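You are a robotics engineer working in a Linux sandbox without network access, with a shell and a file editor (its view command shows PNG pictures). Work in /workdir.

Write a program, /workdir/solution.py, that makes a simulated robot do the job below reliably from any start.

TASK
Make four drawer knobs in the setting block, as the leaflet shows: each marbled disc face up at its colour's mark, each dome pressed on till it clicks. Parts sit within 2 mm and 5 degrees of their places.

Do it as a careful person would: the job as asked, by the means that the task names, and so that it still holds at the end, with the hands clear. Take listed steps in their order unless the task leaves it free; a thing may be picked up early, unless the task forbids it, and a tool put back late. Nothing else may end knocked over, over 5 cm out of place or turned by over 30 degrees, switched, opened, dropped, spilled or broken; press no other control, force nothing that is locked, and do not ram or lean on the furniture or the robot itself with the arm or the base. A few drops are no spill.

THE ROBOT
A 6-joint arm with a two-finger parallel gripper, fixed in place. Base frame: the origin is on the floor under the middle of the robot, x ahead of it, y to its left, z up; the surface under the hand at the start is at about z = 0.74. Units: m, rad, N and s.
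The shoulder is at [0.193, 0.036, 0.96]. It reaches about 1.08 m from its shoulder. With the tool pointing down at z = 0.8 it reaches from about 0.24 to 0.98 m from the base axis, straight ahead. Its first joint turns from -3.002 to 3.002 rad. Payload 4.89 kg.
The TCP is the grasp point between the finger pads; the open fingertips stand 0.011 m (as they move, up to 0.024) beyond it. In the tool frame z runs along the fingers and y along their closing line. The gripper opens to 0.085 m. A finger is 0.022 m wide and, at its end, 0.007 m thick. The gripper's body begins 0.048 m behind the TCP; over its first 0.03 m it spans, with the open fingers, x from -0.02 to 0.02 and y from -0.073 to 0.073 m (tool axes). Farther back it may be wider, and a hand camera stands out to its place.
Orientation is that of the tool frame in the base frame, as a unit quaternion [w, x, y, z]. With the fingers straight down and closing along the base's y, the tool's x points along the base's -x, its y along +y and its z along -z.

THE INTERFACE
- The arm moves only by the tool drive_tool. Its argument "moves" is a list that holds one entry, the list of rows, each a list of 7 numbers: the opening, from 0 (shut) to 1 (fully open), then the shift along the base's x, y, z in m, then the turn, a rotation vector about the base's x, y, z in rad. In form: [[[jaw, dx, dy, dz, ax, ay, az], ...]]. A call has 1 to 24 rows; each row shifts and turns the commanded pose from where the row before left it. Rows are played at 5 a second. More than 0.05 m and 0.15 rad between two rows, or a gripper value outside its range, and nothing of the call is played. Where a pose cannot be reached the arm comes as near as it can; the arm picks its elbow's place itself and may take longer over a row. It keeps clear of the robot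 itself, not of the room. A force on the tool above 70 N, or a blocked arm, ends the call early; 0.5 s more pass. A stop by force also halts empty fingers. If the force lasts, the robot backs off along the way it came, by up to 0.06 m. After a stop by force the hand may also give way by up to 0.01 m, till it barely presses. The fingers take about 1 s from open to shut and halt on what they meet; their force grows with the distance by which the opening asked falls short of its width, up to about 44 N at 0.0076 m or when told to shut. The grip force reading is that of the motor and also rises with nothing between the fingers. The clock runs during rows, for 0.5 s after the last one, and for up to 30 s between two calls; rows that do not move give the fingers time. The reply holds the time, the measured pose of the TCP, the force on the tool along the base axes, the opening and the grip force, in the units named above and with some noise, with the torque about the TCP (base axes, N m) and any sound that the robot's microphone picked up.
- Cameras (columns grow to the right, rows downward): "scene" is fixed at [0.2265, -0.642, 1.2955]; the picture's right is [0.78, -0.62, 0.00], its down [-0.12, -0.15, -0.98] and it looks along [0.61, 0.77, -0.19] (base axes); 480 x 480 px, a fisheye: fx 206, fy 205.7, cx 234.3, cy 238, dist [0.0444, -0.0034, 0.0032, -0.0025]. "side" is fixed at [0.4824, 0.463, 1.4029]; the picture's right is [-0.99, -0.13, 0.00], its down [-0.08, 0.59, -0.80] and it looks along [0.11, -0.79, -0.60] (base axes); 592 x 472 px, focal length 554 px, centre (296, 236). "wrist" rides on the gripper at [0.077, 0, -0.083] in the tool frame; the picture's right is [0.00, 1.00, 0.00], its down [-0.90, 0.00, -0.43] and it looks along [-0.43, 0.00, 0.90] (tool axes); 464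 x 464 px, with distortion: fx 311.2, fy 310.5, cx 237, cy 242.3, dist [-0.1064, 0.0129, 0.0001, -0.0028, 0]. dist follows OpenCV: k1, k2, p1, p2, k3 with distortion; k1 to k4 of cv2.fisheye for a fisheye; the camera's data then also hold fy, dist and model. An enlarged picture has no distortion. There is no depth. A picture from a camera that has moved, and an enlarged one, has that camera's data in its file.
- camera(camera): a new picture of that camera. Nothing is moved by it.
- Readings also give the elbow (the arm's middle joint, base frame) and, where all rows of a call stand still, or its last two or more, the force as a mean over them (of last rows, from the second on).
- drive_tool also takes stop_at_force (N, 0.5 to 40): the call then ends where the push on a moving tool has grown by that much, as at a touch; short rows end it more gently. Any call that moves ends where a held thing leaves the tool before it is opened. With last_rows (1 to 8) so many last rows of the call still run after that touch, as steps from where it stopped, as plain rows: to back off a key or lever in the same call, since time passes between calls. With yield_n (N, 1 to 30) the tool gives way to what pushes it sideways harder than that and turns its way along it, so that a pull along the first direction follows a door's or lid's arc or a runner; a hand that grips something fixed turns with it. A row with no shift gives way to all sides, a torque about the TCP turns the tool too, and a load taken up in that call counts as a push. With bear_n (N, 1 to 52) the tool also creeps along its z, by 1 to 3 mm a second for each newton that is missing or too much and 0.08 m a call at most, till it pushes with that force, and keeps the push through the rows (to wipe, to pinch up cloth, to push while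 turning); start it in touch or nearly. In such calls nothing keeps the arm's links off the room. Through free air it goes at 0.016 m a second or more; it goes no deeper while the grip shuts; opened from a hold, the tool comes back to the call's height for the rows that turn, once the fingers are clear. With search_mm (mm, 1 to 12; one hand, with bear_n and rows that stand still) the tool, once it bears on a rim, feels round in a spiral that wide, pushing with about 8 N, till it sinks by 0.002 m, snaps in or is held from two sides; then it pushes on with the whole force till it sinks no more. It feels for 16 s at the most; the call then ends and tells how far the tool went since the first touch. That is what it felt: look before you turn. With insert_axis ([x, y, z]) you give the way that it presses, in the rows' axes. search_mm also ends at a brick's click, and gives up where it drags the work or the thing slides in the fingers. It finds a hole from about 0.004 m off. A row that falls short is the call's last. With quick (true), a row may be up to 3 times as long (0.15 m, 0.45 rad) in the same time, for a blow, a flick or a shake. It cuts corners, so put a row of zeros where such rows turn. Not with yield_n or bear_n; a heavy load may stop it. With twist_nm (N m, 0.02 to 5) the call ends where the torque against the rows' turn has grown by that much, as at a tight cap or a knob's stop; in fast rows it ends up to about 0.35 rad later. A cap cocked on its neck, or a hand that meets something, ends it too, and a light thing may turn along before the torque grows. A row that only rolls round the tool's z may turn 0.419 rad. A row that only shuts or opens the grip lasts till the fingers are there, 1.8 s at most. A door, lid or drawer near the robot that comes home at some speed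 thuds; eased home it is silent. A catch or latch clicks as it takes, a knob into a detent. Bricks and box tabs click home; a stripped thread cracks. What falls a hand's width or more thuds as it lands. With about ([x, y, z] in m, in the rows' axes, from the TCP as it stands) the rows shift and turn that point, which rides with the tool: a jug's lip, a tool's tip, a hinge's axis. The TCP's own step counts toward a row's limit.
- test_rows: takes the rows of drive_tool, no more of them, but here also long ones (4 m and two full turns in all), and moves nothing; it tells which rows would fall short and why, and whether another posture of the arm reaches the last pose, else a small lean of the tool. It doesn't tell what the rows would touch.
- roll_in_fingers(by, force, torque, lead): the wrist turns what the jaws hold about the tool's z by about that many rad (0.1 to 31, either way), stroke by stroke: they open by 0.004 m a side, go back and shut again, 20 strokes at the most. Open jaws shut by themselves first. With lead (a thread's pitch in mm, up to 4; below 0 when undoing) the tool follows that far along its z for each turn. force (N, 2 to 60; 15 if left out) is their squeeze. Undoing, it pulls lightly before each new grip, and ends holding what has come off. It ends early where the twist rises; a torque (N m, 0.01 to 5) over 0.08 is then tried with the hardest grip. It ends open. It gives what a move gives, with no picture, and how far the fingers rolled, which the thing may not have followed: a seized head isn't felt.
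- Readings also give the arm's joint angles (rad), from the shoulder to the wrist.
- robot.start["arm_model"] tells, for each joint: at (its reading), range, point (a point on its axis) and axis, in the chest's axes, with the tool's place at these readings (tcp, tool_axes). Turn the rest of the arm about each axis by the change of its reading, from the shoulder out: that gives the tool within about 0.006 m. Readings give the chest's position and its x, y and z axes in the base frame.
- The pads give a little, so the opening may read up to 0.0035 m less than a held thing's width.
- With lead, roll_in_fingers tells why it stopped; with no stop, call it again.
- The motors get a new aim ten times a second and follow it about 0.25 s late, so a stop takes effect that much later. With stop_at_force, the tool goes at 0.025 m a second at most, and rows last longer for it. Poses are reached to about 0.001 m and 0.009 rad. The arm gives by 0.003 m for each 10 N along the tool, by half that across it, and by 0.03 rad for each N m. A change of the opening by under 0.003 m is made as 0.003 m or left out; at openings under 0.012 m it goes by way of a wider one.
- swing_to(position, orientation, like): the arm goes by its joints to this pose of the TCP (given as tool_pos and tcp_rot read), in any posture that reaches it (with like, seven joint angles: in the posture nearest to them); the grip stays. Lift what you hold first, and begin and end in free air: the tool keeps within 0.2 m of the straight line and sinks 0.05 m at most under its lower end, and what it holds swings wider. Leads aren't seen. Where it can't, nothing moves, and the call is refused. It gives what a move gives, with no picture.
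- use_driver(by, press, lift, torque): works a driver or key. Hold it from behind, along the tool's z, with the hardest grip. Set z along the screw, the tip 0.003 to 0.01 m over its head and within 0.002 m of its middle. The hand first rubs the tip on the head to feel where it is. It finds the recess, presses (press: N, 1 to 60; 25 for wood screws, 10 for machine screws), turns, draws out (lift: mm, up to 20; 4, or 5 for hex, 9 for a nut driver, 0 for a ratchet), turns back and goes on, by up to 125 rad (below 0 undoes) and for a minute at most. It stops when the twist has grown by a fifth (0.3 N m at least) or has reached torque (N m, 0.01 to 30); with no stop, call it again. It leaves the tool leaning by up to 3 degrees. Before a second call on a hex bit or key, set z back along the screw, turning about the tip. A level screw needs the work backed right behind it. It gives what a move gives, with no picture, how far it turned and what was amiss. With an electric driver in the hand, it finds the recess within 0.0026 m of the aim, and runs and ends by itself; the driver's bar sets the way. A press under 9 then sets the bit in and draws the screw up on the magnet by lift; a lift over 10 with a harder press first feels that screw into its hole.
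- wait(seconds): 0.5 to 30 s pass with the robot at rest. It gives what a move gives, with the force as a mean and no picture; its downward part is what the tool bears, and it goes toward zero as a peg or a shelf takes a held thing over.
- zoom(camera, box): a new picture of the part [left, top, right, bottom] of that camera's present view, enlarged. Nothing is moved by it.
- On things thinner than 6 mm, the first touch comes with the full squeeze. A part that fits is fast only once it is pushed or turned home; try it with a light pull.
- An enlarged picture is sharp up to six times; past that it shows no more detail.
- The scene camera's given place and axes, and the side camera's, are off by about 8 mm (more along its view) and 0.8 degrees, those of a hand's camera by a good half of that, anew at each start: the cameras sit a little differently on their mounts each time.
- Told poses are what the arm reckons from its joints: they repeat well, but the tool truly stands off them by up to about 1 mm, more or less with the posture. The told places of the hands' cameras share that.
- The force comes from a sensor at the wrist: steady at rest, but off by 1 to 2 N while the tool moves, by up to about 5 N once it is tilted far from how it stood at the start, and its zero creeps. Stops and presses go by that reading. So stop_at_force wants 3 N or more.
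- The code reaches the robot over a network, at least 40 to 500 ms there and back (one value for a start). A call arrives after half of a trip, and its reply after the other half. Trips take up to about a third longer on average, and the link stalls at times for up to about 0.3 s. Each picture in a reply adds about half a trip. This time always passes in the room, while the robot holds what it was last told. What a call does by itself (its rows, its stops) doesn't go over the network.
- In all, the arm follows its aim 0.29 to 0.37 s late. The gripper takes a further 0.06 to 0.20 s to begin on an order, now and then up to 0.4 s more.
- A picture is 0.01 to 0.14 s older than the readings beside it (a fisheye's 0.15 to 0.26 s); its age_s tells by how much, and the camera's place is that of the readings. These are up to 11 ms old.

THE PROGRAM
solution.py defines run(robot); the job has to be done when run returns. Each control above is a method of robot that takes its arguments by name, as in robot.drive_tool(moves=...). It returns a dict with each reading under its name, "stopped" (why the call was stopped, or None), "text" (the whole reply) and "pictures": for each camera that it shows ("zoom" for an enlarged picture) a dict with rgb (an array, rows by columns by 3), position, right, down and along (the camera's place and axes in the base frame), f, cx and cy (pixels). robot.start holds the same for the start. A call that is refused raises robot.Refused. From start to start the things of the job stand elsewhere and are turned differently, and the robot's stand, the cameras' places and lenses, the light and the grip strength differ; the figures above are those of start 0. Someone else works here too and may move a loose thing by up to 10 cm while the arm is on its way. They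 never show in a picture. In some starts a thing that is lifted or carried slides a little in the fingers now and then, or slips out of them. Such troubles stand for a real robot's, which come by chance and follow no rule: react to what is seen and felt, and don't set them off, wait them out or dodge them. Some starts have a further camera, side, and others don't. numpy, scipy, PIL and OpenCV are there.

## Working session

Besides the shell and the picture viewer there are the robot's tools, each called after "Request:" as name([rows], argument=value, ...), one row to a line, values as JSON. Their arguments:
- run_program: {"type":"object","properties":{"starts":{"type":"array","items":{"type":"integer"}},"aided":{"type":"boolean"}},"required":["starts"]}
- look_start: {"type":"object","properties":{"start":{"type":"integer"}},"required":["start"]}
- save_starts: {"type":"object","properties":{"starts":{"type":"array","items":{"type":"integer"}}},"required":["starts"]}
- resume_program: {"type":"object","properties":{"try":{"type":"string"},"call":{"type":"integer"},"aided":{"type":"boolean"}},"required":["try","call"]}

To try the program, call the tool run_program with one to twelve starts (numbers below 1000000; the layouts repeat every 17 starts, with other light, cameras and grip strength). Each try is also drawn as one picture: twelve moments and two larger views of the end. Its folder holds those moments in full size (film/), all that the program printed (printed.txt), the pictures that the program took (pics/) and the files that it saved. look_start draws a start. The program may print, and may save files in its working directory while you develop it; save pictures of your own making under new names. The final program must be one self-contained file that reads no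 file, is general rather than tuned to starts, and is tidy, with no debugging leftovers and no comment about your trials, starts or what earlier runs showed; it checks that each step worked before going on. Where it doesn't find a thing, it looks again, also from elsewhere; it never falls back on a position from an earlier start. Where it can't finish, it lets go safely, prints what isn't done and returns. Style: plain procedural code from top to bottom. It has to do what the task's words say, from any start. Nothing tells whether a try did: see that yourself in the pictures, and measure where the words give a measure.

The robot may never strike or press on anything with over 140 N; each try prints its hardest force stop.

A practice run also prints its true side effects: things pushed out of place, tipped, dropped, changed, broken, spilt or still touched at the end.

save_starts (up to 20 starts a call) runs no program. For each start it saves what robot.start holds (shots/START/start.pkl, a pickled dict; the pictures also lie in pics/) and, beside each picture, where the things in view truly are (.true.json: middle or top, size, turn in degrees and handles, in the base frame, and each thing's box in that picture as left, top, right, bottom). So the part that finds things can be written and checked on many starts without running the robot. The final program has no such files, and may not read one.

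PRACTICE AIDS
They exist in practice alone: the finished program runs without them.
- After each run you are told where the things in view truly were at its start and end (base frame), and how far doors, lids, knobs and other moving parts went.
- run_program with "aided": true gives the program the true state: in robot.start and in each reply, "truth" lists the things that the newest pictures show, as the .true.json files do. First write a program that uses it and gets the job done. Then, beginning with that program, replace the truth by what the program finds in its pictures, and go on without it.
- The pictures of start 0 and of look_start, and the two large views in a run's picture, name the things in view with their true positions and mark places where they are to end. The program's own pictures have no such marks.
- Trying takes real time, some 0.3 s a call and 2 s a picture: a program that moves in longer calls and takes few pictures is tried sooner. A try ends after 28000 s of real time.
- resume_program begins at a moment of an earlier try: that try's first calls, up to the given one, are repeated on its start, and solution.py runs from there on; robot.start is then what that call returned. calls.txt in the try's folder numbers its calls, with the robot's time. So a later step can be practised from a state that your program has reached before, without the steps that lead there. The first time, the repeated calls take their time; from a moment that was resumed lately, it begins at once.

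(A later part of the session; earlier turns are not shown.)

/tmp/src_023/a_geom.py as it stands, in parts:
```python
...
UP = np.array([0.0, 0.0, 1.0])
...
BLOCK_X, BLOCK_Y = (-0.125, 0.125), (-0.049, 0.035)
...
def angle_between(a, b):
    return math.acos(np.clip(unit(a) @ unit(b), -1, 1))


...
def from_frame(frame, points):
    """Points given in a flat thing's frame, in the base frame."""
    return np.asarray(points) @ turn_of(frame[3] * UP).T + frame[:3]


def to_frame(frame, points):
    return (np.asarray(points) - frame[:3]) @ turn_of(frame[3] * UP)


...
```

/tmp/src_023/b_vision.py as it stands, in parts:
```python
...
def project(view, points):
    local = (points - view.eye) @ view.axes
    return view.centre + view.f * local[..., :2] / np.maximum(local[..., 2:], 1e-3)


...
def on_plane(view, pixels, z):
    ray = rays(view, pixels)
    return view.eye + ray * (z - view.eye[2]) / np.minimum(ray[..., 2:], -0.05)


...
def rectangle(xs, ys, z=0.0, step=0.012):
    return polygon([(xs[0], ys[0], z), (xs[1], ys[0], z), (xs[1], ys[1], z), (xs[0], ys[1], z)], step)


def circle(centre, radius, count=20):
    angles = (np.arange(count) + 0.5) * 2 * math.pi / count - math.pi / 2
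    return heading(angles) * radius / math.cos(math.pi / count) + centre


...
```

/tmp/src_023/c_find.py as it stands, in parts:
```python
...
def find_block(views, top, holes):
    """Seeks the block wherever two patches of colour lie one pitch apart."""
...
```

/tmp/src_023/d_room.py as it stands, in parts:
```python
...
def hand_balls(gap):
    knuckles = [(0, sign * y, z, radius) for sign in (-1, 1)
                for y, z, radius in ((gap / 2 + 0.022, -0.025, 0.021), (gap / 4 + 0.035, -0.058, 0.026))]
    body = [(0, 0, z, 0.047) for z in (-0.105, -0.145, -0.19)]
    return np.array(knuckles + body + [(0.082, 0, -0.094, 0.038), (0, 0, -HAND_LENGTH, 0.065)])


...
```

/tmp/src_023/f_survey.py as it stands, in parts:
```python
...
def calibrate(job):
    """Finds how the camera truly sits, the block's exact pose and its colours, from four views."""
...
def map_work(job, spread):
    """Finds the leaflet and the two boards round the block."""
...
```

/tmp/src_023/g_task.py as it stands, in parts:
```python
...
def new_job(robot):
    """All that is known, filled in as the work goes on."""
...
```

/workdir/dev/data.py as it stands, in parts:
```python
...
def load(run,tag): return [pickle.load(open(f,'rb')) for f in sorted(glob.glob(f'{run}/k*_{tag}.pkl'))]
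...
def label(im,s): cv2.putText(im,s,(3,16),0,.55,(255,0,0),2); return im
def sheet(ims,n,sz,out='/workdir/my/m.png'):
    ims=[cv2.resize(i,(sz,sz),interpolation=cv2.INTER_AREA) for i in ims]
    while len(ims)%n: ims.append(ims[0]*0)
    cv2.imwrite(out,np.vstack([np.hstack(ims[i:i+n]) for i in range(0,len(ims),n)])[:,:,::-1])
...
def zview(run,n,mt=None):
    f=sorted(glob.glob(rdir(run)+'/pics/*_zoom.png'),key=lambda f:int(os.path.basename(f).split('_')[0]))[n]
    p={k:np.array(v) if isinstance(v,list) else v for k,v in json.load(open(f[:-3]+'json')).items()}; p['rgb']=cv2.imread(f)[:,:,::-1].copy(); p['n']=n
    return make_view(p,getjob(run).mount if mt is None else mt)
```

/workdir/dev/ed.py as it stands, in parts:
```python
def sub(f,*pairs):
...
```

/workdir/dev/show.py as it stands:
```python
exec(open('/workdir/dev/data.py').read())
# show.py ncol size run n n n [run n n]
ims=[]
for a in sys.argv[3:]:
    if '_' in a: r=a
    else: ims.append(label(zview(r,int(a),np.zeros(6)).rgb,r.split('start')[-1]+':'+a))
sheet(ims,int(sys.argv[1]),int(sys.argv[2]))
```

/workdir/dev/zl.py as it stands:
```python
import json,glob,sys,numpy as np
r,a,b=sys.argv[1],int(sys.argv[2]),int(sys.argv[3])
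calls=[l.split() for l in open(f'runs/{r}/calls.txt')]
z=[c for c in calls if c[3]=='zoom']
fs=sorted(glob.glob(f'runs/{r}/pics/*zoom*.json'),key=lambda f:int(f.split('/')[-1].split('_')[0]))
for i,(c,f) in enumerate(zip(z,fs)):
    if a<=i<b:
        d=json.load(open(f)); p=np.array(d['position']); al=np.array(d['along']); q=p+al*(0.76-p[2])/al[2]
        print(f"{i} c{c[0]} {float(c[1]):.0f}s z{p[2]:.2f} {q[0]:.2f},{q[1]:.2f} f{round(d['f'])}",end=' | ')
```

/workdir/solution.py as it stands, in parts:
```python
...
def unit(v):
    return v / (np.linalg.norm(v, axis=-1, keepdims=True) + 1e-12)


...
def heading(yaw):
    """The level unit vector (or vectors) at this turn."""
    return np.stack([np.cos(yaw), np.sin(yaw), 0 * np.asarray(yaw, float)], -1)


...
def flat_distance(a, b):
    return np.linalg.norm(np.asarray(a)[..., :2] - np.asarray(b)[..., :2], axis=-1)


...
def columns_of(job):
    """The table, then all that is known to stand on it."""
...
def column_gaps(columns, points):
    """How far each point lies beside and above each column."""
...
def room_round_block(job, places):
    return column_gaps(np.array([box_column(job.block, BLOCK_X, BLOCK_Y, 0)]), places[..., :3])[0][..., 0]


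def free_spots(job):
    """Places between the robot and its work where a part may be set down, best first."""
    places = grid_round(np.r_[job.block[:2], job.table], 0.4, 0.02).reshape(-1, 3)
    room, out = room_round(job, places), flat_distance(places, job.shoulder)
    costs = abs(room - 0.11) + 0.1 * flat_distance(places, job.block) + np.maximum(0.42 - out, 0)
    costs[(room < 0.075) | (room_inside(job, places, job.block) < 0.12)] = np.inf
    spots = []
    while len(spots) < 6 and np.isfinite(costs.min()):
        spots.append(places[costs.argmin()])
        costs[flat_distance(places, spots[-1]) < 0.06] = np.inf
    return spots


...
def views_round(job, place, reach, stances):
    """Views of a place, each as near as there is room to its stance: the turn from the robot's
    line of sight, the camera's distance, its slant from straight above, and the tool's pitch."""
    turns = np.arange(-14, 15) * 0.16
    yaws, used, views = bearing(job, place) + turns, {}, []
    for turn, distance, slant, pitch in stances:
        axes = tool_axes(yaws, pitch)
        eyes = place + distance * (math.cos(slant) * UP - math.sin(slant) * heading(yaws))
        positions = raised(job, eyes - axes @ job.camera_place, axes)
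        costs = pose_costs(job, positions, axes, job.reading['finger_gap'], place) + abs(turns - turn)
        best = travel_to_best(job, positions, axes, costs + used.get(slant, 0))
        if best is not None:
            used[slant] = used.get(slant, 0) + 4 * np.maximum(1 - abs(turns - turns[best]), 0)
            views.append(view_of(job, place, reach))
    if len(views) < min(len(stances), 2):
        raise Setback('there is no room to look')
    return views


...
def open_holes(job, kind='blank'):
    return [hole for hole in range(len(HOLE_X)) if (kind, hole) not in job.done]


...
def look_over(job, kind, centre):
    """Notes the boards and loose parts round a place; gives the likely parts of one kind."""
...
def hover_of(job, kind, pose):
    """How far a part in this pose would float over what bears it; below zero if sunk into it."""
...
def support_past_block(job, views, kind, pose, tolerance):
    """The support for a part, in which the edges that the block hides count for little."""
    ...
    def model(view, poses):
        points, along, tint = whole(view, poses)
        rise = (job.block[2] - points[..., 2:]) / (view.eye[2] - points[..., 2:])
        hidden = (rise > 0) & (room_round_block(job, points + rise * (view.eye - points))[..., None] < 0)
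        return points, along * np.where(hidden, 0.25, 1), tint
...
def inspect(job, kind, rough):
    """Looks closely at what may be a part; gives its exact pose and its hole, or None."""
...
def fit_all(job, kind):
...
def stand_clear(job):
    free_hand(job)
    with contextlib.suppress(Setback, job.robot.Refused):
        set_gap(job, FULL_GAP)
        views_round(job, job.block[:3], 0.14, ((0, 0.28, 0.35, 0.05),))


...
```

```bash
cd /workdir && cat > dev/off147.py <<'E'
exec(open('/workdir/dev/data.py').read())
R='024_start147'
job=SimpleNamespace(mount=np.zeros(6),table=.74,block=None,done=[],boards={},leaflet=None,loose=[],failures=[],opening=1.0,shoulder=np.array([.193,.036,.96]))
Q=[]
def views_round(job,place,reach,st): return [zview(R,Q.pop(0),job.mount) for _ in st]
def wide_view(job): return zview(R,Q.pop(0),job.mount)
def travel(*a): return True
job.block,_=find_block([zview(R,2,job.mount)],.772,range(4))
Q[:]=range(3,13); calibrate(job); map_work(job,.4)
job.done=[(k,h) for k in ('blank','disc') for h in range(4)]+[('dome',h) for h in (0,1,2)]
P=np.array([.740,-.282,.748])
def ps(p): return '%s tilt %.0f'%((p[:3]*1000).round(1),np.degrees(angle_between(p[3:],UP)))
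def centre(n): return on_plane(zview(R,n,job.mount),np.array([231.5,231.5]),job.table)
if __name__=='__main__' and len(sys.argv)>1:
    print('in block frame',to_frame(job.block,P)*1000,'leaflet',to_frame(job.leaflet,P)*1000,'rack',to_frame(job.boards['rack'],P)*1000)
    ims=[]
    for n in map(int,sys.argv[1:]):
        v=zview(R,n,job.mount); im=v.rgb.copy(); q=project(v,P); r=int(.03*v.f/np.linalg.norm(P-v.eye))
        cv2.circle(im,tuple(q.astype(int).tolist()),r,(255,0,0),1); ims.append(label(im,str(n)))
    sheet(ims,3,464)
E
python dev/off147.py 136 137 143 144 197 198
```

```text
in block frame [-101.74   53.04  -24.55] leaflet [-176.38  -95.6     7.45] rack [172.03  48.9    7.45]
```

View /workdir/my/m.png

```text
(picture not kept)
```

```bash
cd /workdir; python dev/off147.py 140 141 142
```

```text
in block frame [-101.74   53.04  -24.55] leaflet [-176.38  -95.6     7.45] rack [172.03  48.9    7.45]
```

View /workdir/my/m.png

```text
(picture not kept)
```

```bash
cd /workdir; cat dev/sc126.py dev/resume.py dev/ed.py dev/build.sh; ls runs/020_start126; sed -n 684,690p runs/024_start147/calls.txt | cut -c1-150; cat dev/hooks.py | head -70
```

```text
_CAP = 330
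def _scenario(job):
    job.aim = job.position.copy()
    job.last_seen = np.array([0.54, -0.62, 0.74])
    fit_all(job, 'dome')
    stand_clear(job)
    print(open_holes(job, 'dome'))
# resume.py RUN call scenario.py : builds solution.py that resumes with the job dumped at that call
import sys,os,pickle,glob
os.system('/workdir/dev/build.sh dev')
run,call,sc=sys.argv[1],int(sys.argv[2]),sys.argv[3]
f=glob.glob(f'/workdir/runs/{run}/job{call:04d}_*.pkl')[0]; d=pickle.load(open(f,'rb'))
shape=d['lens']['rgb'].shape; d['lens']=dict(d['lens']); import numpy as np
d['lens']['rgb']=np.zeros((*shape[:2],0)); d['reading']={k:v for k,v in d['reading'].items() if k in ('finger_gap',)}
open('/workdir/solution.py','a').write('\n_RESUME = %r\n'%pickle.dumps(d)+open(sc).read())
def sub(f,*pairs):
    f=f if '/' in f else __import__('glob').glob('/workdir/src/'+f+'_*.py')[0]
    s=open(f).read()
    for a,b in pairs:
        if isinstance(a,tuple): i=s.index(a[0]); j=s.index(a[1],i+1) if a[1] else len(s); s=s[:i]+b+s[j:]
        else:
            assert s.count(a)==1,(f,a,s.count(a)); s=s.replace(a,b)
    open(f,'w').write(s)
#!/bin/bash
cd /workdir
cat src/[a-z]_*.py > solution.py
[ "$1" = dev ] && cat dev/hooks.py >> solution.py
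python -m py_compile solution.py && wc -l solution.py
calls.txt
film
film.png
job0694_x.pkl
pics
printed.txt
solution.py
684 967.8 s drive_tool
685 967.9 s zoom
686 969.2 s test_rows
687 972.9 s drive_tool
688 973.0 s zoom
689 973.2 s test_rows
690 976.3 s drive_tool


# ================================================================ DEV HOOKS
import time as _time, pickle as _pickle, traceback as _tb
np.set_printoptions(precision=1, suppress=True, linewidth=200)
_CAP = 1100
_L = open('log.txt', 'w'); _S = dict(calls=0, pics=0, job=None, truth=[], depth=0)
def _log(*a):
    print('c%d' % _S['calls'], ' ' * _S['depth'], *a, file=_L, flush=True)
def _mm(v): return str(np.round(np.asarray(v, float) * 1000, 1).tolist())
def _ps(p): return 'None' if p is None else _mm(p[:3]) + (' tilt %.1f dir %.0f' % (np.degrees(angle_between(p[3:], UP)), np.degrees(math.atan2(p[4], p[3]))) if len(p) == 6 else ' yaw %.1f' % np.degrees(p[3]) if len(p) == 4 else '')
def _tr(p, kind):
    T = [t for t in _S['truth'] if t['name'].endswith(kind)]
    if not T or p is None: return ''
    t = min(T, key=lambda t: np.linalg.norm(np.array(t['centre']) - p[:3])); return ' TRUTH err %s tilt %s' % (_mm(p[:3] - t['centre']), t['tilt'])
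def _ax(job, a):
    q = polar_pose(job, job.position, a); return 'turn %.0f lean %s' % (np.degrees(q[3]), np.degrees(q[4:6]).round(0))
class _Robot:
    def __init__(s, r): s.r = r; s.start = r.start; s.Refused = r.Refused
    def __getattr__(s, n):
        def f(**k):
            if _S['calls'] > _CAP: raise SystemError('cap')
            r = getattr(s.r, n)(**k); _S['calls'] += 1
            if n == 'zoom': _S['truth'] = r.get('truth') or []; r['pictures']['zoom']['n'] = _S['pics']; _S['pics'] += 1
            if n == 'test_rows' and 'short' in r['text']: _log('TEST', r['text'][:170])
            if n == 'drive_tool' and (r['stopped'] or 'heard' in r or 'stop_at_force' in k or 'reach' in r['text']):
                _log('drv', _mm(r['tool_pos']), r.get('mean force', r['contact_force']), 'gap', r['finger_gap'], (r['stopped'] or '').replace('the force on the tool changed by as much as was asked; the commanded pose now lies on the row\'s line, as far along as the tool got', 'touch')[:150], r.get('heard', ''))
            if n == 'drive_tool' and ('bear_n' in k or 'out of reach' in r['text']):
                _log('TEXT', _mm(r['tool_pos']), r['contact_force'], [x[:260] for x in r['text'].split('\n') if x.split(':')[0] not in ('time', 'tool_pos', 'tcp_rot', 'contact_force', 'mean force', 'moment', 'finger_gap', 'gripper_force', 'joint angles', 'elbow', 'chest position', 'chest axes') and 'joints allow' not in x])
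            return r
        return f
def _wrap(name, after=None, before=None):
    f = globals()[name]
    def g(*a, **k):
        if before: _log(name + '>', before(*a, **k))
        _S['depth'] += 1; t = _time.process_time()
        try: r = f(*a, **k)
        except Setback as e:
            if not hasattr(e, 'seen'): e.seen = 1; _log('SETBACK in', name, e)
            raise
        finally: _S['depth'] -= 1
        if after and (msg := after(r, *a, **k)) is not False: _log(name, msg, '%.1fs' % (_time.process_time() - t))
        return r
    globals()[name] = g
def _dump(job, tag):
    _pickle.dump({k: v for k, v in vars(job).items() if k != 'robot'}, open('job%04d_%s.pkl' % (_S['calls'], tag), 'wb')); return ''
_wrap('fit_level', lambda r, v, *a: '%s %s %.2f' % ([x.picture['n'] for x in v], _ps(r[0]), r[1]))
_wrap('fit_part', lambda r, v, kind, *a, **k: '%s %s %s %.2f' % ([x.picture['n'] for x in v], kind, _ps(r[0]), r[1]) + (_tr(r[0], kind) + ' hover %.1f' % (1000 * hover_of(_S['job'], kind, r[0])) if r[0][2] > .5 else ''))
_wrap('spot_parts', lambda r, v, kind, *a: '%s %s ' % ([x.picture['n'] for x in v], kind) + ' | '.join('%.0f,%.0f,%.0f t%.0f %.2f' % (*p[:3] * 1000, np.degrees(angle_between(p[3:], UP)), s) for p, s in r[:7]))
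_wrap('face_of', lambda r, v, *a: len(v) == 1 and '%s %.2f marb %.2f' % (max(r[0], key=r[0].get), max(r[0].values()), r[1]))
_wrap('calibrate', lambda r, job: _dump(job, 'cal') + _mm(job.mount) + _ps(job.block) + str(job.colours))
_wrap('map_work', lambda r, job, *a: str({k: _ps(v) for k, v in job.boards.items()}) + _ps(job.leaflet))
_wrap('seek_block'); _wrap('look_over', lambda r, *a: ' | '.join('%.0f,%.0f,%.0f' % tuple(p[:3] * 1000) for p in r), lambda job, kind, c: kind + _mm(c)); _wrap('find_block_again', lambda r, job: _ps(job.block))
_wrap('inspect', lambda r, *a: r and (_ps(r.pose), r.hole))
_wrap('reach_for', lambda r, job, part: r and '%s %s grip %s seatable %s' % (_mm(r[0]), _ax(job, r[1]), _ps(job.grip), r[2]), lambda job, part: _dump(job, 'reach') + repr(part.pose.round(5).tolist()))
_wrap('pick_up', lambda r, job, part: 'gap %s' % job.reading['finger_gap'])
_wrap('look_at_grip', lambda r, job, *a: '%s %s' % (r, _ax(job, job.axes)) + _tr(np.r_[job.position + job.axes @ job.grip[:3]], job.held) + ' est tilt %.1f' % np.degrees(angle_between(job.axes @ job.grip[3:], UP)))
_wrap('put_down', lambda r, job: _ps(r) + _ax(job, job.axes), lambda job: _dump(job, 'put'))
_wrap('shows_bare_table', lambda r, v, s: '%s %s' % (r, _mm(s)))
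_wrap('lower_into', lambda r, job, e, a, d, *x: '%s got %.1f of %.1f off %s' % (r, (e - job.position)[2] * 1000, d * 1000, _mm((job.position - e)[:2])))
_wrap('trim', lambda r, job, p, **k: 'off %s aim %s' % (_mm(job.position - p), _mm(job.aim - p)))
_wrap('touch', lambda r, *a: '%.1f' % (r * 1000))
_wrap('set_gap', lambda r, job, g: g == 0 and job.reading['finger_gap'] > 0.001 and 'gap %s z %.1f F %s' % (job.reading['finger_gap'], job.position[2] * 1000, job.force))
_wrap('sweep_rim', lambda *a: 'done')
for _n in ('feel_top', 'look_into', 'hold_over', 'seat', 'press_dome', 'check_disc', 'travel', 'views_round', 'free_hand'): _wrap(_n)
_wrap('fit_one', lambda r, job, kind: 'DONE %s t=%s' % (job.done[-1], job.reading['time']), lambda job, kind: kind + _dump(job, 'fit'))
_new_job = new_job
def new_job(robot):
    _S['job'] = _new_job(robot); return _S['job']
_run = run
```

```bash
cd /workdir && python - <<'E'
exec(open('dev/ed.py').read())
sub('f',("points + rise * (view.eye - points))[..., None] < 0)","points + rise * (view.eye - points))[..., None] <= 0)"))
sub('d',("def free_spots(job):",'''def hidden_shares(job, place, eyes):
    """For each eye, how much of a part beside the block lies hidden behind it and its knobs."""
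    if room_round_block(job, place) < 0.005:
        return 0.0
    ring = place + 0.012 * heading(np.arange(8)[:, None] * math.pi / 4)
    sight_lines = ring + unit(eyes[:, None, None] - ring) * np.arange(0.005, 0.12, 0.005)[:, None]
    beside, above = column_gaps(columns_of(job)[1:2 + len(job.done)], sight_lines)
    return ((beside <= 0) & (above < 0)).any((-1, -2)).mean(-1)


def free_spots(job):'''))
sub('e',("""place) + abs(turns - turn)
""","""place) + abs(turns - turn)
        costs += 3 * hidden_shares(job, place, positions + axes @ job.camera_place)
"""))
E
cat > dev/t147.py <<'E'
__name__='x'; exec(open('/workdir/dev/off147.py').read())
_fp=fit_part
def fit_part(v,k,*a,**kw):
    r=_fp(v,k,*a,**kw); print('    fit',len(v),ps(r[0]),'%.2f past %.2f hover %.1f'%(r[1],support_past_block(job,v[:2],k,r[0],.0003),1000*hover_of(job,k,r[0]))); return r
for ov,ins in ((136,140),(143,145),(148,153),(197,202)):
    Q[:]=[ov,ov+1]; job.loose=[]; L=look_over(job,'dome',centre(ov)); print(ov,[ps(p) for p in L[:3]])
    L=[p for p in L if flat_distance(p,P)<.02]
    if L:
        Q[:]=[ins,ins+1,ins+2]; part=inspect(job,'dome',L[0]); print('  ->',part and ps(part.pose))
old=pickle.load(open('/workdir/runs/020_start126/job0694_x.pkl','rb'))
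print(list(old), old['shoulder'], old['camera_place'], {k:v for k,v in old['lens'].items() if k!='rgb'})
E
python dev/t147.py; ls runs/024_start147/pics | grep -v zoom; ls shots; grep -l "job0694" dev/* 2>/dev/null
```

```text
136 ['[ 739.8 -284.3  751.3] tilt 33', '[ 627.6 -272.1  773.6] tilt 93']
    fit 2 [ 740.7 -282.5  748.8] tilt 1 0.51 past 0.73 hover -0.4
    fit 3 [ 740.7 -282.5  748.9] tilt 1 0.41 past 0.73 hover -0.1
    fit 3 [ 740.7 -282.4  744.6] tilt 179 0.39 past 0.72 hover -4.3
  -> [ 740.7 -282.5  748.9] tilt 0
143 ['[ 741.2 -281.7  745.5] tilt 15']
    fit 2 [ 740.6 -282.4  744.8] tilt 179 0.50 past 0.71 hover -4.2
    fit 3 [ 740.6 -282.4  744.8] tilt 180 0.41 past 0.71 hover -4.1
    fit 3 [ 740.7 -282.5  749. ] tilt 1 0.41 past 0.76 hover -0.1
  -> [ 740.7 -282.5  749. ] tilt 0
148 ['[ 740.2 -282.8  749.3] tilt 10', '[ 669.8 -225.2  766.7] tilt 65', '[ 625.3 -269.5  766.9] tilt 118']
    fit 2 [ 740.5 -282.3  748.9] tilt 2 0.49 past 0.73 hover -0.4
    fit 3 [ 740.6 -282.2  744.9] tilt 179 0.41 past 0.70 hover -4.0
    fit 3 [ 740.6 -282.3  749. ] tilt 1 0.38 past 0.72 hover -0.1
  -> [ 740.6 -282.3  749. ] tilt 0
197 ['[ 740.5 -282.9  748.5] tilt 18', '[ 669.  -224.   766.7] tilt 76', '[ 627.4 -269.7  765. ] tilt 79']
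    fit 2 [ 740.6 -282.6  749.3] tilt 0 0.52 past 0.74 hover 0.4
    fit 3 [ 740.7 -282.6  745. ] tilt 179 0.40 past 0.73 hover -4.0
    fit 3 [ 740.7 -282.6  749.3] tilt 1 0.40 past 0.73 hover 0.3
  -> [ 740.7 -282.6  749.3] tilt 0
['lens', 'mount', 'opening', 'table', 'shoulder', 'block', 'colours', 'leaflet', 'boards', 'spot', 'loose', 'done', 'aim', 'held', 'held_width', 'grip', 'clicked', 'setbacks', 'failures', 'falls', 'last_seen', 'begun', 'reading', 'position', 'axes', 'force', 'camera_place', 'camera_axes'] [0.06 0.   0.96] [ 0.08  0.   -0.08] {'position': array([-0.02, -0.44,  1.13]), 'right': array([-0.,  1.,  0.]), 'down': array([0.9 , 0.  , 0.43]), 'along': array([ 0.43,  0.  , -0.9 ]), 'f': 311.2, 'cx': 237.0, 'cy': 242.3, 'fy': 310.5, 'dist': array([-0.11,  0.01,  0.  , -0.  ,  0.  ]), 'model': 'radial', 'age_s': 0.048}
000_scene.json
000_scene.png
000_side.json
000_side.png
000_wrist.json
000_wrist.png
0
1
10
11
12
126
13
14
15
16
2
3
4
5
6
7
8
9
dev/t147.py
```

Request:
save_starts(starts=[147])

```text
shots/147: start.pkl, pics/000_scene.true.json, pics/000_wrist.true.json, pics/000_side.true.json
```

```bash
cd /workdir && cat > dev/t147b.py <<'E'
__name__='x'; exec(open('/workdir/dev/off147.py').read())
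st=pickle.load(open('/workdir/shots/147/start.pkl','rb'))
J=new_job(SimpleNamespace(start=st))
for k in ('mount','table','block','colours','leaflet','boards','done'): setattr(J,k,getattr(job,k))
J.clicked={0,1,2}
pickle.dump({k:v for k,v in vars(J).items() if k!='robot'},open('/workdir/runs/024_start147/job0686_x.pkl','wb'))
# every close look (pair of views) near the block after the last dome was set
fs=sorted(glob.glob(f'/workdir/runs/{R}/pics/*zoom*.json'),key=lambda f:int(f.split('/')[-1].split('_')[0]))
D=[json.load(open(f)) for f in fs]
def meet(a,b):
    A=sum(np.eye(3)-np.outer(d['along'],d['along']) for d in (a,b)); B=sum((np.eye(3)-np.outer(d['along'],d['along']))@d['position'] for d in (a,b))
    p=np.linalg.solve(A,B); return p,max(np.linalg.norm(np.cross(p-d['position'],d['along'])) for d in (a,b))
n=131
while n<len(D)-2:
    p,e=meet(D[n],D[n+1])
    if all(1070<D[k]['f']<1100 for k in (n,n+1)) and e<.003:
        if room_round_block(job,p)<.05 and flat_distance(p,P)>.012:
            for ax in (UP,heading(job.block[3]+math.pi/2)):
                Q[:]=[n,n+1,n+2]; job.loose=[]; part=inspect(job,'dome',np.r_[p,ax]); print(n,(p*1000).round(),'->',part and ps(part.pose),end=' ; ')
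            print()
        n+=2
    else: n+=1
E
timeout 560 python dev/t147b.py
```

```text
150 [ 627. -269.  634.] -> None ; 150 [ 627. -269.  634.] -> None ; 
158 [ 698. -190.  633.] -> None ; 158 [ 698. -190.  633.] -> None ; 
199 [ 624. -268.  639.] -> None ; 199 [ 624. -268.  639.] -> None ; 
240 [ 719. -211.  631.] -> None ; 240 [ 719. -211.  631.] -> None ; 
242 [ 674. -230.  638.] -> None ; 242 [ 674. -230.  638.] -> None ; 
245 [ 746. -236.  632.] -> None ; 245 [ 746. -236.  632.] -> None ; 
265 [ 629. -273.  631.] -> None ; 265 [ 629. -273.  631.] -> None ; 
283 [ 718. -208.  630.] -> None ; 283 [ 718. -208.  630.] -> None ; 
313 [ 519. -357.  625.] -> None ; 313 [ 519. -357.  625.] -> None ; 
327 [ 625. -269.  637.] -> None ; 327 [ 625. -269.  637.] -> None ; 
341 [ 624. -273.  645.] -> None ; 341 [ 624. -273.  645.] -> None ; 
368 [ 673. -230.  641.] -> None ; 368 [ 673. -230.  641.] -> None ; 
371 [ 740. -232.  629.] -> None ; 371 [ 740. -232.  629.] -> None ; 
373 [ 719. -205.  622.] -> None ; 373 [ 719. -205.  622.] -> None ; 
384 [ 631. -270.  631.] -> None ; 384 [ 631. -270.  631.] -> None ; 
411 [ 729. -220.  632.] -> None ; 411 [ 729. -220.  632.] -> None ; 
451 [ 625. -269.  636.] -> None ; 451 [ 625. -269.  636.] -> None ; 
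495 [ 666. -225.  651.] -> None ; 495 [ 666. -225.  651.] -> None ; 
498 [ 741. -230.  632.] -> None ; 498 [ 741. -230.  632.] -> None ; 
500 [ 713. -208.  635.] -> None ; 500 [ 713. -208.  635.] -> None ; 
```

```bash
cd /workdir && python - <<'E'
s=open('dev/t147b.py').read()
s=s.replace("def meet(a,b):","for d in D: d['along']=unit(np.array(d['along'])+np.array(d['right'])*(232-d['cx'])/d['f']+np.array(d['down'])*(232-d['cy'])/d['f'])\ndef meet(a,b):")
s=s.replace("print(n,(p*1000).round(),'->',part and ps(part.pose),end=' ; ')","print(part and ps(part.pose),end=' ')").replace("            print()\n","            print(n,(p*1000).round(),end=' | ')\n")
open('dev/t147b.py','w').write(s)
E
timeout 560 python dev/t147b.py
```

```text
None None 150 [ 625. -269.  768.] | None None 158 [ 699. -191.  764.] | None None 199 [ 625. -269.  770.] | None None 240 [ 719. -210.  763.] | None None 242 [ 674. -231.  771.] | None None 245 [ 748. -237.  760.] | None None 265 [ 627. -272.  769.] | None None 283 [ 717. -207.  765.] | None None 313 [ 518. -357.  757.] | None None 327 [ 626. -270.  768.] | None None 341 [ 624. -272.  779.] | None None 368 [ 673. -230.  773.] | None None 370 [ 760. -261.  719.] | None None 373 [ 720. -205.  753.] | None None 384 [ 629. -270.  768.] | None None 411 [ 730. -220.  762.] | None None 451 [ 625. -270.  771.] | None None 495 [ 667. -226.  781.] | None None 497 [ 764. -263.  716.] | None None 500 [ 717. -208.  762.] | 
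```

```bash
cd /workdir && mv runs/024_start147/job0686_x.pkl runs/024_start147/job0684_x.pkl && sed -n 71,100p dev/hooks.py && sed -n 680,690p runs/024_start147/calls.txt | tr '\n' ';' && python dev/zl.py 024_start147 133 138; echo; grep -n zoom runs/024_start147/calls.txt | wc -l; ls runs/024_start147/pics/*zoom.png | wc -l; python dev/off147.py 131 132 135
```

```text
def run(robot):
    try:
        if _RESUME: _resume(_Robot(robot))
        else: _run(_Robot(robot))
    except SystemError: print('CAPPED')
    except Exception:
        _log(_tb.format_exc()); raise

_RESUME = None
def _resume(robot):
    job = _S['job'] = SimpleNamespace(**{**dict(spot=None, clicked=False, setbacks=0, falls=[]), **_pickle.loads(_RESUME)}, robot=robot)
    job.clicked = set()
    note_reading(job, robot.start if 'tool_pos' in robot.start else robot.wait(seconds=0.5))
    _scenario(job)
680 961.3 s test_rows;681 964.4 s drive_tool;682 964.5 s zoom;683 965.5 s test_rows;684 967.8 s drive_tool;685 967.9 s zoom;686 969.2 s test_rows;687 972.9 s drive_tool;688 973.0 s zoom;689 973.2 s test_rows;690 976.3 s drive_tool;133 c679 961s z0.93 0.42,-0.36 f1088 | 134 c682 964s z0.93 0.36,-0.41 f1081 | 135 c685 968s z0.88 0.38,-0.39 f1174 | 136 c688 973s z1.06 0.82,-0.29 f401 | 137 c691 976s z1.06 0.79,-0.36 f401 | 
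509
509
in block frame [-101.74   53.04  -24.55] leaflet [-176.38  -95.6     7.45] rack [172.03  48.9    7.45]
```

```bash
cd /workdir && cat > dev/sc147.py <<'E'
_CAP = 200
def _scenario(job):
    job.aim = job.position.copy()
    job.last_seen = np.array([0.72, -0.27, 0.74])
    fit_all(job, 'dome')
    stand_clear(job)
    print(open_holes(job, 'dome'))
E
python dev/resume.py 024_start147 684 dev/sc147.py
```

```text
1821 solution.py
```

Request:
resume_program(try="024_start147", call=684)

```text
start 147: the program ran to its end; ended at 1051 s after 57 calls; force stops 0; side effects: none; picture: runs/026_start147/film.png
truly, at the start (base frame, m): knob setting block middle [0.626, -0.314, 0.756], turned -133.0 degrees; brass knob blank middle [0.96, -0.105, 0.754], turned 4.0 degrees; teal marbled disc middle [0.779, -0.119, 0.76], turned -135.0 degrees; brass knob blank middle [0.875, -0.131, 0.766], turned -135.0 degrees; purple marbled disc middle [0.861, -0.037, 0.76], turned -85.0 degrees; brass knob blank middle [0.831, -0.175, 0.766], turned -135.0 degrees; pink marbled disc middle [0.738, -0.161, 0.76], turned -35.0 degrees; brass knob blank middle [0.786, -0.219, 0.766], turned -135.0 degrees; gold marbled disc middle [0.82, -0.078, 0.76], turned 15.0 degrees; clear dome middle [0.469, -0.467, 0.757], turned 97.0 degrees; clear dome middle [0.291, -0.536, 0.754], turned -27.0 degrees; clear dome middle [0.498, -0.566, 0.754], turned -131.0 degrees; clear dome middle [0.422, -0.606, 0.757], turned 170.0 degrees; blanks board middle [0.826, -0.126, 0.75], turned -135.0 degrees
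truly, at the end (base frame, m): knob setting block middle [0.626, -0.314, 0.756], turned -133.0 degrees; brass knob blank middle [0.696, -0.252, 0.775], turned -41.0 degrees; teal marbled disc middle [0.696, -0.252, 0.784], turned -147.0 degrees; brass knob blank middle [0.61, -0.342, 0.775], turned -154.0 degrees; purple marbled disc middle [0.653, -0.297, 0.784], turned -103.0 degrees; brass knob blank middle [0.567, -0.388, 0.775], turned -166.0 degrees; pink marbled disc middle [0.61, -0.343, 0.784], turned -48.0 degrees; brass knob blank middle [0.653, -0.297, 0.775], turned -145.0 degrees; gold marbled disc middle [0.568, -0.388, 0.784], turned -18.0 degrees; clear dome middle [0.653, -0.297, 0.795], turned 86.0 degrees; clear dome middle [0.696, -0.252, 0.795], turned 15.0 degrees; clear dome middle [0.567, -0.388, 0.795], turned -116.0 degrees; clear dome middle [0.61, -0.342, 0.795], turned -160.0 degrees; knob leaflet middle [0.755, -0.539, 0.873], turned -133.0 degrees; blanks board middle [0.826, -0.126, 0.75], turned -135.0 degrees; dome board middle [0.419, -0.531, 0.749], turned -141.0 degrees
truly, parts that move: gold bottle lid turns from 0 (shut) to 150 (open) degrees: 0 at the start, 0 to 0 on the way, 0 at the end
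[]
```

```bash
cd /workdir && dev/build.sh && python dev/lint.py; grep -E "fit_part|inspect|reach_for |SETBACK|snap|DONE" runs/026_start147/log.txt | cut -c1-170 | head -20; cat runs/024_start140/printed.txt; python dev/zl.py 024_start140 95 175
```

```text
1737 solution.py
unused ['run']
survey unused set() missing {'setback'} shadow set()
fit_all unused set() missing {'setback'} shadow set()
long [] lines 1737
[] None
c12    fit_part [2, 3] dome [740.5, -282.4, 749.2] tilt 1.5 dir -141 0.67 hover -0.1 1.0s
c15    fit_part [2, 3, 4] dome [740.7, -282.4, 745.0] tilt 178.2 dir 17 0.68 hover -4.0 1.1s
c15    fit_part [2, 3, 4] dome [740.6, -282.5, 749.0] tilt 0.9 dir -154 0.70 hover -0.1 0.2s
c15   inspect ('[740.6, -282.5, 749.0] tilt 0.0 dir 0', 3) 2.4s
c17    reach_for [740.6, -282.5, 769.4] turn -17 lean [-0.  0.] grip [0.0, 0.0, 20.4] tilt 180.0 dir 0 seatable True 0.4s
c18    fit_part [5] dome [740.3, -282.0, 749.0] tilt 0.0 dir 0 0.64 hover 0.1 0.3s
c31     fit_part [6] dome [-0.3, 0.4, 20.6] tilt 180.0 dir 0 0.93 0.2s
c31     fit_part [6] dome [-0.2, 0.3, 20.5] tilt 179.6 dir 0 0.93 0.2s
c32    fit_part [7] blank [567.2, -387.0, 774.8] tilt 0.0 dir 0 0.93 hover -33.5 0.5s
c40      fit_part [8] blank [566.9, -387.1, 774.8] tilt 0.0 dir 0 0.96 hover -33.5 0.6s
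c51    drv [567.9, -388.5, 827.2] [-3.19, 3.4, 29.03] gap 0.0  snap
c52  fit_one DONE ('dome', 3) t=1045.9 6.4s
Trying again: the fingers do not get down beside the dome.
Trying again: the fingers do not get down beside the dome.
Trying again: the fingers do not get down beside the dome.
All four knobs are made.
95 c482 828s z0.94 0.48,-0.14 f1009 | 96 c490 846s z1.06 0.61,-0.16 f403 | 97 c493 850s z1.06 0.58,-0.23 f403 | 98 c496 855s z0.93 0.50,-0.12 f1082 | 99 c499 859s z0.93 0.47,-0.19 f1090 | 100 c502 864s z0.97 0.61,-0.20 f886 | 101 c505 870s z0.94 0.48,-0.14 f1002 | 102 c513 887s z1.06 0.61,-0.16 f403 | 103 c516 891s z1.06 0.58,-0.24 f402 | 104 c519 896s z0.93 0.50,-0.12 f1090 | 105 c522 901s z0.93 0.47,-0.20 f1079 | 106 c525 905s z0.97 0.61,-0.20 f886 | 107 c528 911s z0.94 0.48,-0.14 f1011 | 108 c536 928s z1.05 0.61,-0.16 f402 | 109 c539 933s z1.05 0.58,-0.24 f402 | 110 c542 938s z0.93 0.50,-0.12 f1089 | 111 c545 942s z0.93 0.47,-0.19 f1081 | 112 c548 946s z0.97 0.65,-0.22 f894 | 113 c551 952s z0.95 0.49,-0.15 f1035 | 114 c557 964s z0.89 0.51,-0.16 f816 | 115 c567 986s z0.92 0.50,-0.12 f1088 | 116 c570 991s z0.92 0.48,-0.19 f1081 | 117 c573 995s z0.88 0.49,-0.15 f1165 | 118 c576 1000s z0.91 0.53,-0.17 f1039 | 119 c587 1020s z0.92 0.54,-0.35 f839 | 120 c588 1020s z0.92 0.54,-0.35 f972 | 121 c596 1032s z0.97 0.57,-0.38 f1182 | 122 c613 1067s z1.05 0.46,-0.52 f401 | 123 c616 1071s z1.05 0.39,-0.57 f402 | 124 c619 1077s z0.93 0.46,-0.45 f1088 | 125 c622 1081s z0.93 0.40,-0.50 f1080 | 126 c625 1086s z0.88 0.42,-0.47 f1145 | 127 c628 1091s z0.91 0.46,-0.51 f980 | 128 c641 1114s z0.92 0.65,-0.31 f832 | 129 c642 1115s z0.92 0.65,-0.31 f959 | 130 c650 1127s z0.97 0.69,-0.33 f1178 | 131 c667 1163s z1.05 0.45,-0.52 f403 | 132 c670 1167s z1.06 0.39,-0.57 f403 | 133 c673 1173s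 z0.93 0.37,-0.52 f1081 | 134 c676 1177s z0.93 0.30,-0.56 f1088 | 135 c679 1182s z0.88 0.34,-0.54 f1153 | 136 c682 1187s z0.91 0.36,-0.58 f984 | 137 c695 1210s z0.92 0.60,-0.33 f832 | 138 c696 1211s z0.92 0.60,-0.33 f966 | 139 c707 1227s z0.97 0.63,-0.36 f1188 | 140 c722 1255s z1.03 0.67,-0.34 f423 | 
```

```bash
cd /workdir && python dev/show.py 4 340 024_start140 96 98 99 100 101 107 113 114
```

```text
(no output)
```

View /workdir/my/m.png

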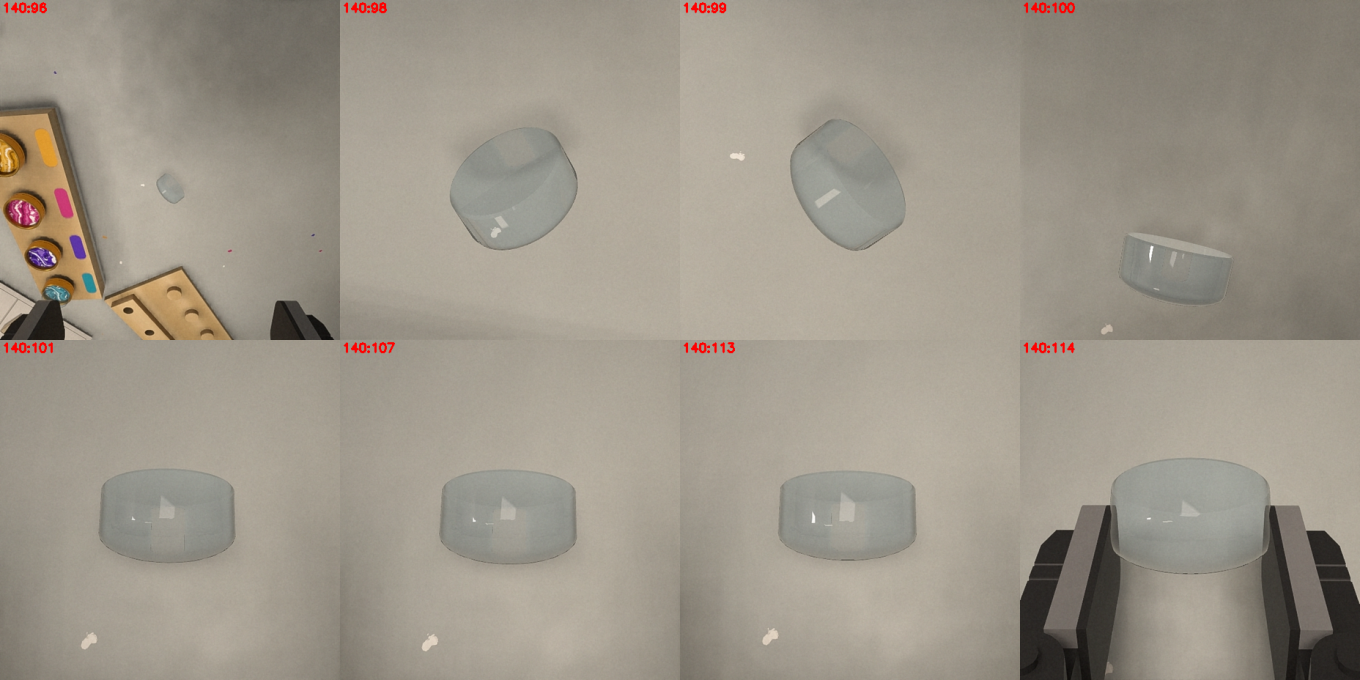

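```bash
cd /workdir && sed -n 482,489p runs/024_start140/calls.txt | tr '\n' ';'; cp solution.py /tmp/clean_027.py; rm -rf /tmp/src_027; cp -r src /tmp/src_027
```

```text
482 827.8 s zoom;483 830.6 s drive_tool;484 833.6 s drive_tool;485 836.4 s drive_tool;486 839.2 s drive_tool;487 841.0 s drive_tool;488 841.4 s test_rows;489 845.1 s drive_tool;
```

```bash
cd /workdir; printf 'def run(robot):\n    print(robot.start["text"])\n' > solution.py
```

```text
(no output)
```

Request:
resume_program(try="024_start140", call=485)

```text
start 140: the program ran to its end; ended at 837 s after 0 calls; force stops 0; side effects: kn block is still touched; picture: runs/027_start140/film.png
truly, at the start (base frame, m): knob setting block middle [0.62, -0.307, 0.756], turned -160.0 degrees; brass knob blank middle [0.884, -0.051, 0.766], turned -135.0 degrees; teal marbled disc middle [0.743, -0.084, 0.76], turned -135.0 degrees; brass knob blank middle [0.84, -0.095, 0.766], turned -135.0 degrees; purple marbled disc middle [0.825, -0.002, 0.76], turned -85.0 degrees; brass knob blank middle [0.795, -0.139, 0.766], turned -135.0 degrees; pink marbled disc middle [0.702, -0.125, 0.76], turned -35.0 degrees; brass knob blank middle [0.751, -0.184, 0.766], turned -135.0 degrees; gold marbled disc middle [0.784, -0.043, 0.76], turned 15.0 degrees; clear dome middle [0.317, -0.397, 0.748], turned -95.0 degrees; clear dome middle [0.341, -0.526, 0.757], turned -147.0 degrees; clear dome middle [0.458, -0.517, 0.757], turned 123.0 degrees; clear dome middle [0.36, -0.588, 0.757], turned -84.0 degrees; blanks board middle [0.791, -0.09, 0.75], turned -135.0 degrees
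truly, at the end (base frame, m): knob setting block middle [0.62, -0.307, 0.756], turned -160.0 degrees; brass knob blank middle [0.593, -0.326, 0.775], turned 146.0 degrees; teal marbled disc middle [0.71, -0.283, 0.784], turned -130.0 degrees; brass knob blank middle [0.652, -0.305, 0.775], turned 156.0 degrees; purple marbled disc middle [0.652, -0.305, 0.784], turned -122.0 degrees; brass knob blank middle [0.535, -0.347, 0.775], turned 140.0 degrees; pink marbled disc middle [0.594, -0.326, 0.784], turned -8.0 degrees; brass knob blank middle [0.71, -0.284, 0.775], turned 164.0 degrees; gold marbled disc middle [0.534, -0.347, 0.784], turned -19.0 degrees; clear dome middle [0.539, -0.179, 0.756], turned -122.0 degrees; clear dome middle [0.71, -0.284, 0.795], turned -107.0 degrees; clear dome middle [0.458, -0.517, 0.757], turned 123.0 degrees; clear dome middle [0.36, -0.588, 0.757], turned -84.0 degrees; blanks board middle [0.791, -0.09, 0.75], turned -135.0 degrees; dome board middle [0.389, -0.498, 0.749], turned -138.0 degrees; knob leaflet middle [0.824, -0.456, 0.873], turned -123.0 degrees
truly, parts that move: gold bottle lid turns from 0 (shut) to 150 (open) degrees: 0 at the start, 0 to 0 on the way, 0 at the end
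time: 836.4
tool_pos: [0.5555, -0.1883, 0.7704]
tcp_rot: [-0.473, 0.232, 0.84, 0.13]
contact_force: [0.0, 2.1, 2.5]
moment: [-0.25, -0.21, 0.17]
finger_gap: 0.0421
gripper_force: 0.0
joint angles: [-0.595, 0.958, 0.0, 1.216, 1.15, 1.62, -0.03]
elbow: [0.352, -0.189, 1.2039]
joints allow a turn about the tool's z of: [2.967, -2.967]
chest position: [0.0, -0.0001, 0.9601]
chest axes: [[1.0, 0.0, 0.0], [0.0, 1.0, 0.0], [0.0, 0.0, 1.0]]
stopped in row 10: the force on the tool changed by as much as was asked; the commanded pose now lies on the row's line, as far along as the tool got
```

```bash
cd /workdir && dev/build.sh && cmp solution.py /tmp/clean_027.py; cat $(ls -d runs/*_start140 | tail -1)/printed.txt | cut -c1-400
```

```text
1737 solution.py
time: 836.4
tool_pos: [0.5555, -0.1883, 0.7704]
tcp_rot: [-0.473, 0.232, 0.84, 0.13]
contact_force: [0.0, 2.1, 2.5]
moment: [-0.25, -0.21, 0.17]
finger_gap: 0.0421
gripper_force: 0.0
joint angles: [-0.595, 0.958, 0.0, 1.216, 1.15, 1.62, -0.03]
elbow: [0.352, -0.189, 1.2039]
joints allow a turn about the tool's z of: [2.967, -2.967]
chest position: [0.0, -0.0001, 0.9601]
chest axes: [[1.0, 0.0, 0.0], [0.0, 1.0, 0.0], [0.0, 0.0, 1.0]]
stopped in row 10: the force on the tool changed by as much as was asked; the commanded pose now lies on the row's line, as far along as the tool got
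```

```bash
cd /workdir; cat > dev/t140.py <<'E'
exec(open('/workdir/dev/data.py').read())
p=np.array([0.5555,-0.1883,0.7704]); A=Rotation.from_quat(np.roll([-0.473,0.232,0.84,0.13],-1)).as_matrix()
y=math.radians(-160); blk=np.r_[np.array([.62,-.307,.756])+[-.007*math.sin(y),.007*math.cos(y),.016],y]
job=SimpleNamespace(table=.74,block=blk,done=[(k,h) for k in('blank','disc') for h in range(4)]+[('dome',0)],boards={},leaflet=None,loose=[])
print('axes\n',A)
F=np.array([0,2.1,2.5]);M=np.array([-.25,-.21,.17]); r=np.cross(F,M)/(F@F); print('line of force, tool',r@A*1000,unit(F)@A,'world',(p+r)*1000)
B=hand_balls(.0421); W=p+B[:,:3]@A.T; be,ab=column_gaps(columns_of(job),W); d=np.hypot(np.maximum(be,0),np.maximum(ab,0))-B[:,3:]
for b,w,x in zip(B,W,d): print(b*1000,(w*1000).round(),'gap table %.0f block %.0f knobs %.0f'%(x[0]*1000,x[1]*1000,x[2:].min()*1000))
E=from_frame(blk,rectangle(BLOCK_X,BLOCK_Y,0,.012)); T=(E-p)@A
k=np.argsort(np.hypot(T[:,0],T[:,1]))[:9]; print((T[np.sort(k)]*1000).round())
E
python dev/t140.py
```

```text
axes
 [[-0.44  0.51 -0.73]
 [ 0.27  0.86  0.44]
 [ 0.85 -0.   -0.52]]
line of force, tool [ -10.35   -7.97 -111.97] [ 0.83  0.55 -0.12] world [ 638.24 -246.93  819.65]
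[  0.   -43.05 -25.    21.  ] [ 552. -236.  783.] gap table 22 block 28 knobs 57
[  0.   -45.53 -58.    26.  ] [ 575. -253.  801.] gap table 35 block 12 knobs 29
[  0.    43.05 -25.    21.  ] [ 596. -162.  783.] gap table 22 block 82 knobs 111
[  0.    45.53 -58.    26.  ] [ 621. -175.  800.] gap table 34 block 61 knobs 87
[   0.    0. -105.   47.] [ 633. -234.  825.] gap table 38 block 10 knobs 15
[   0.    0. -145.   47.] [ 662. -252.  846.] gap table 59 block 27 knobs 11
[   0.    0. -190.   47.] [ 695. -271.  869.] gap table 82 block 50 knobs 19
[ 82.   0. -94.  38.] [ 588. -208.  889.] gap table 111 block 95 knobs 99
[   0.    0. -242.   65.] [ 733. -294.  896.] gap table 91 block 59 knobs 29
[[ -67.   18. -114.]
 [ -63.    8. -108.]
 [ -60.   -1. -101.]
 [ -56.  -10.  -95.]
 [ -52.  -19.  -88.]
 [ -48.  -28.  -82.]
 [ -44.  -38.  -76.]
 [ -40.  -47.  -69.]
 [ -36.  -56.  -63.]]
```

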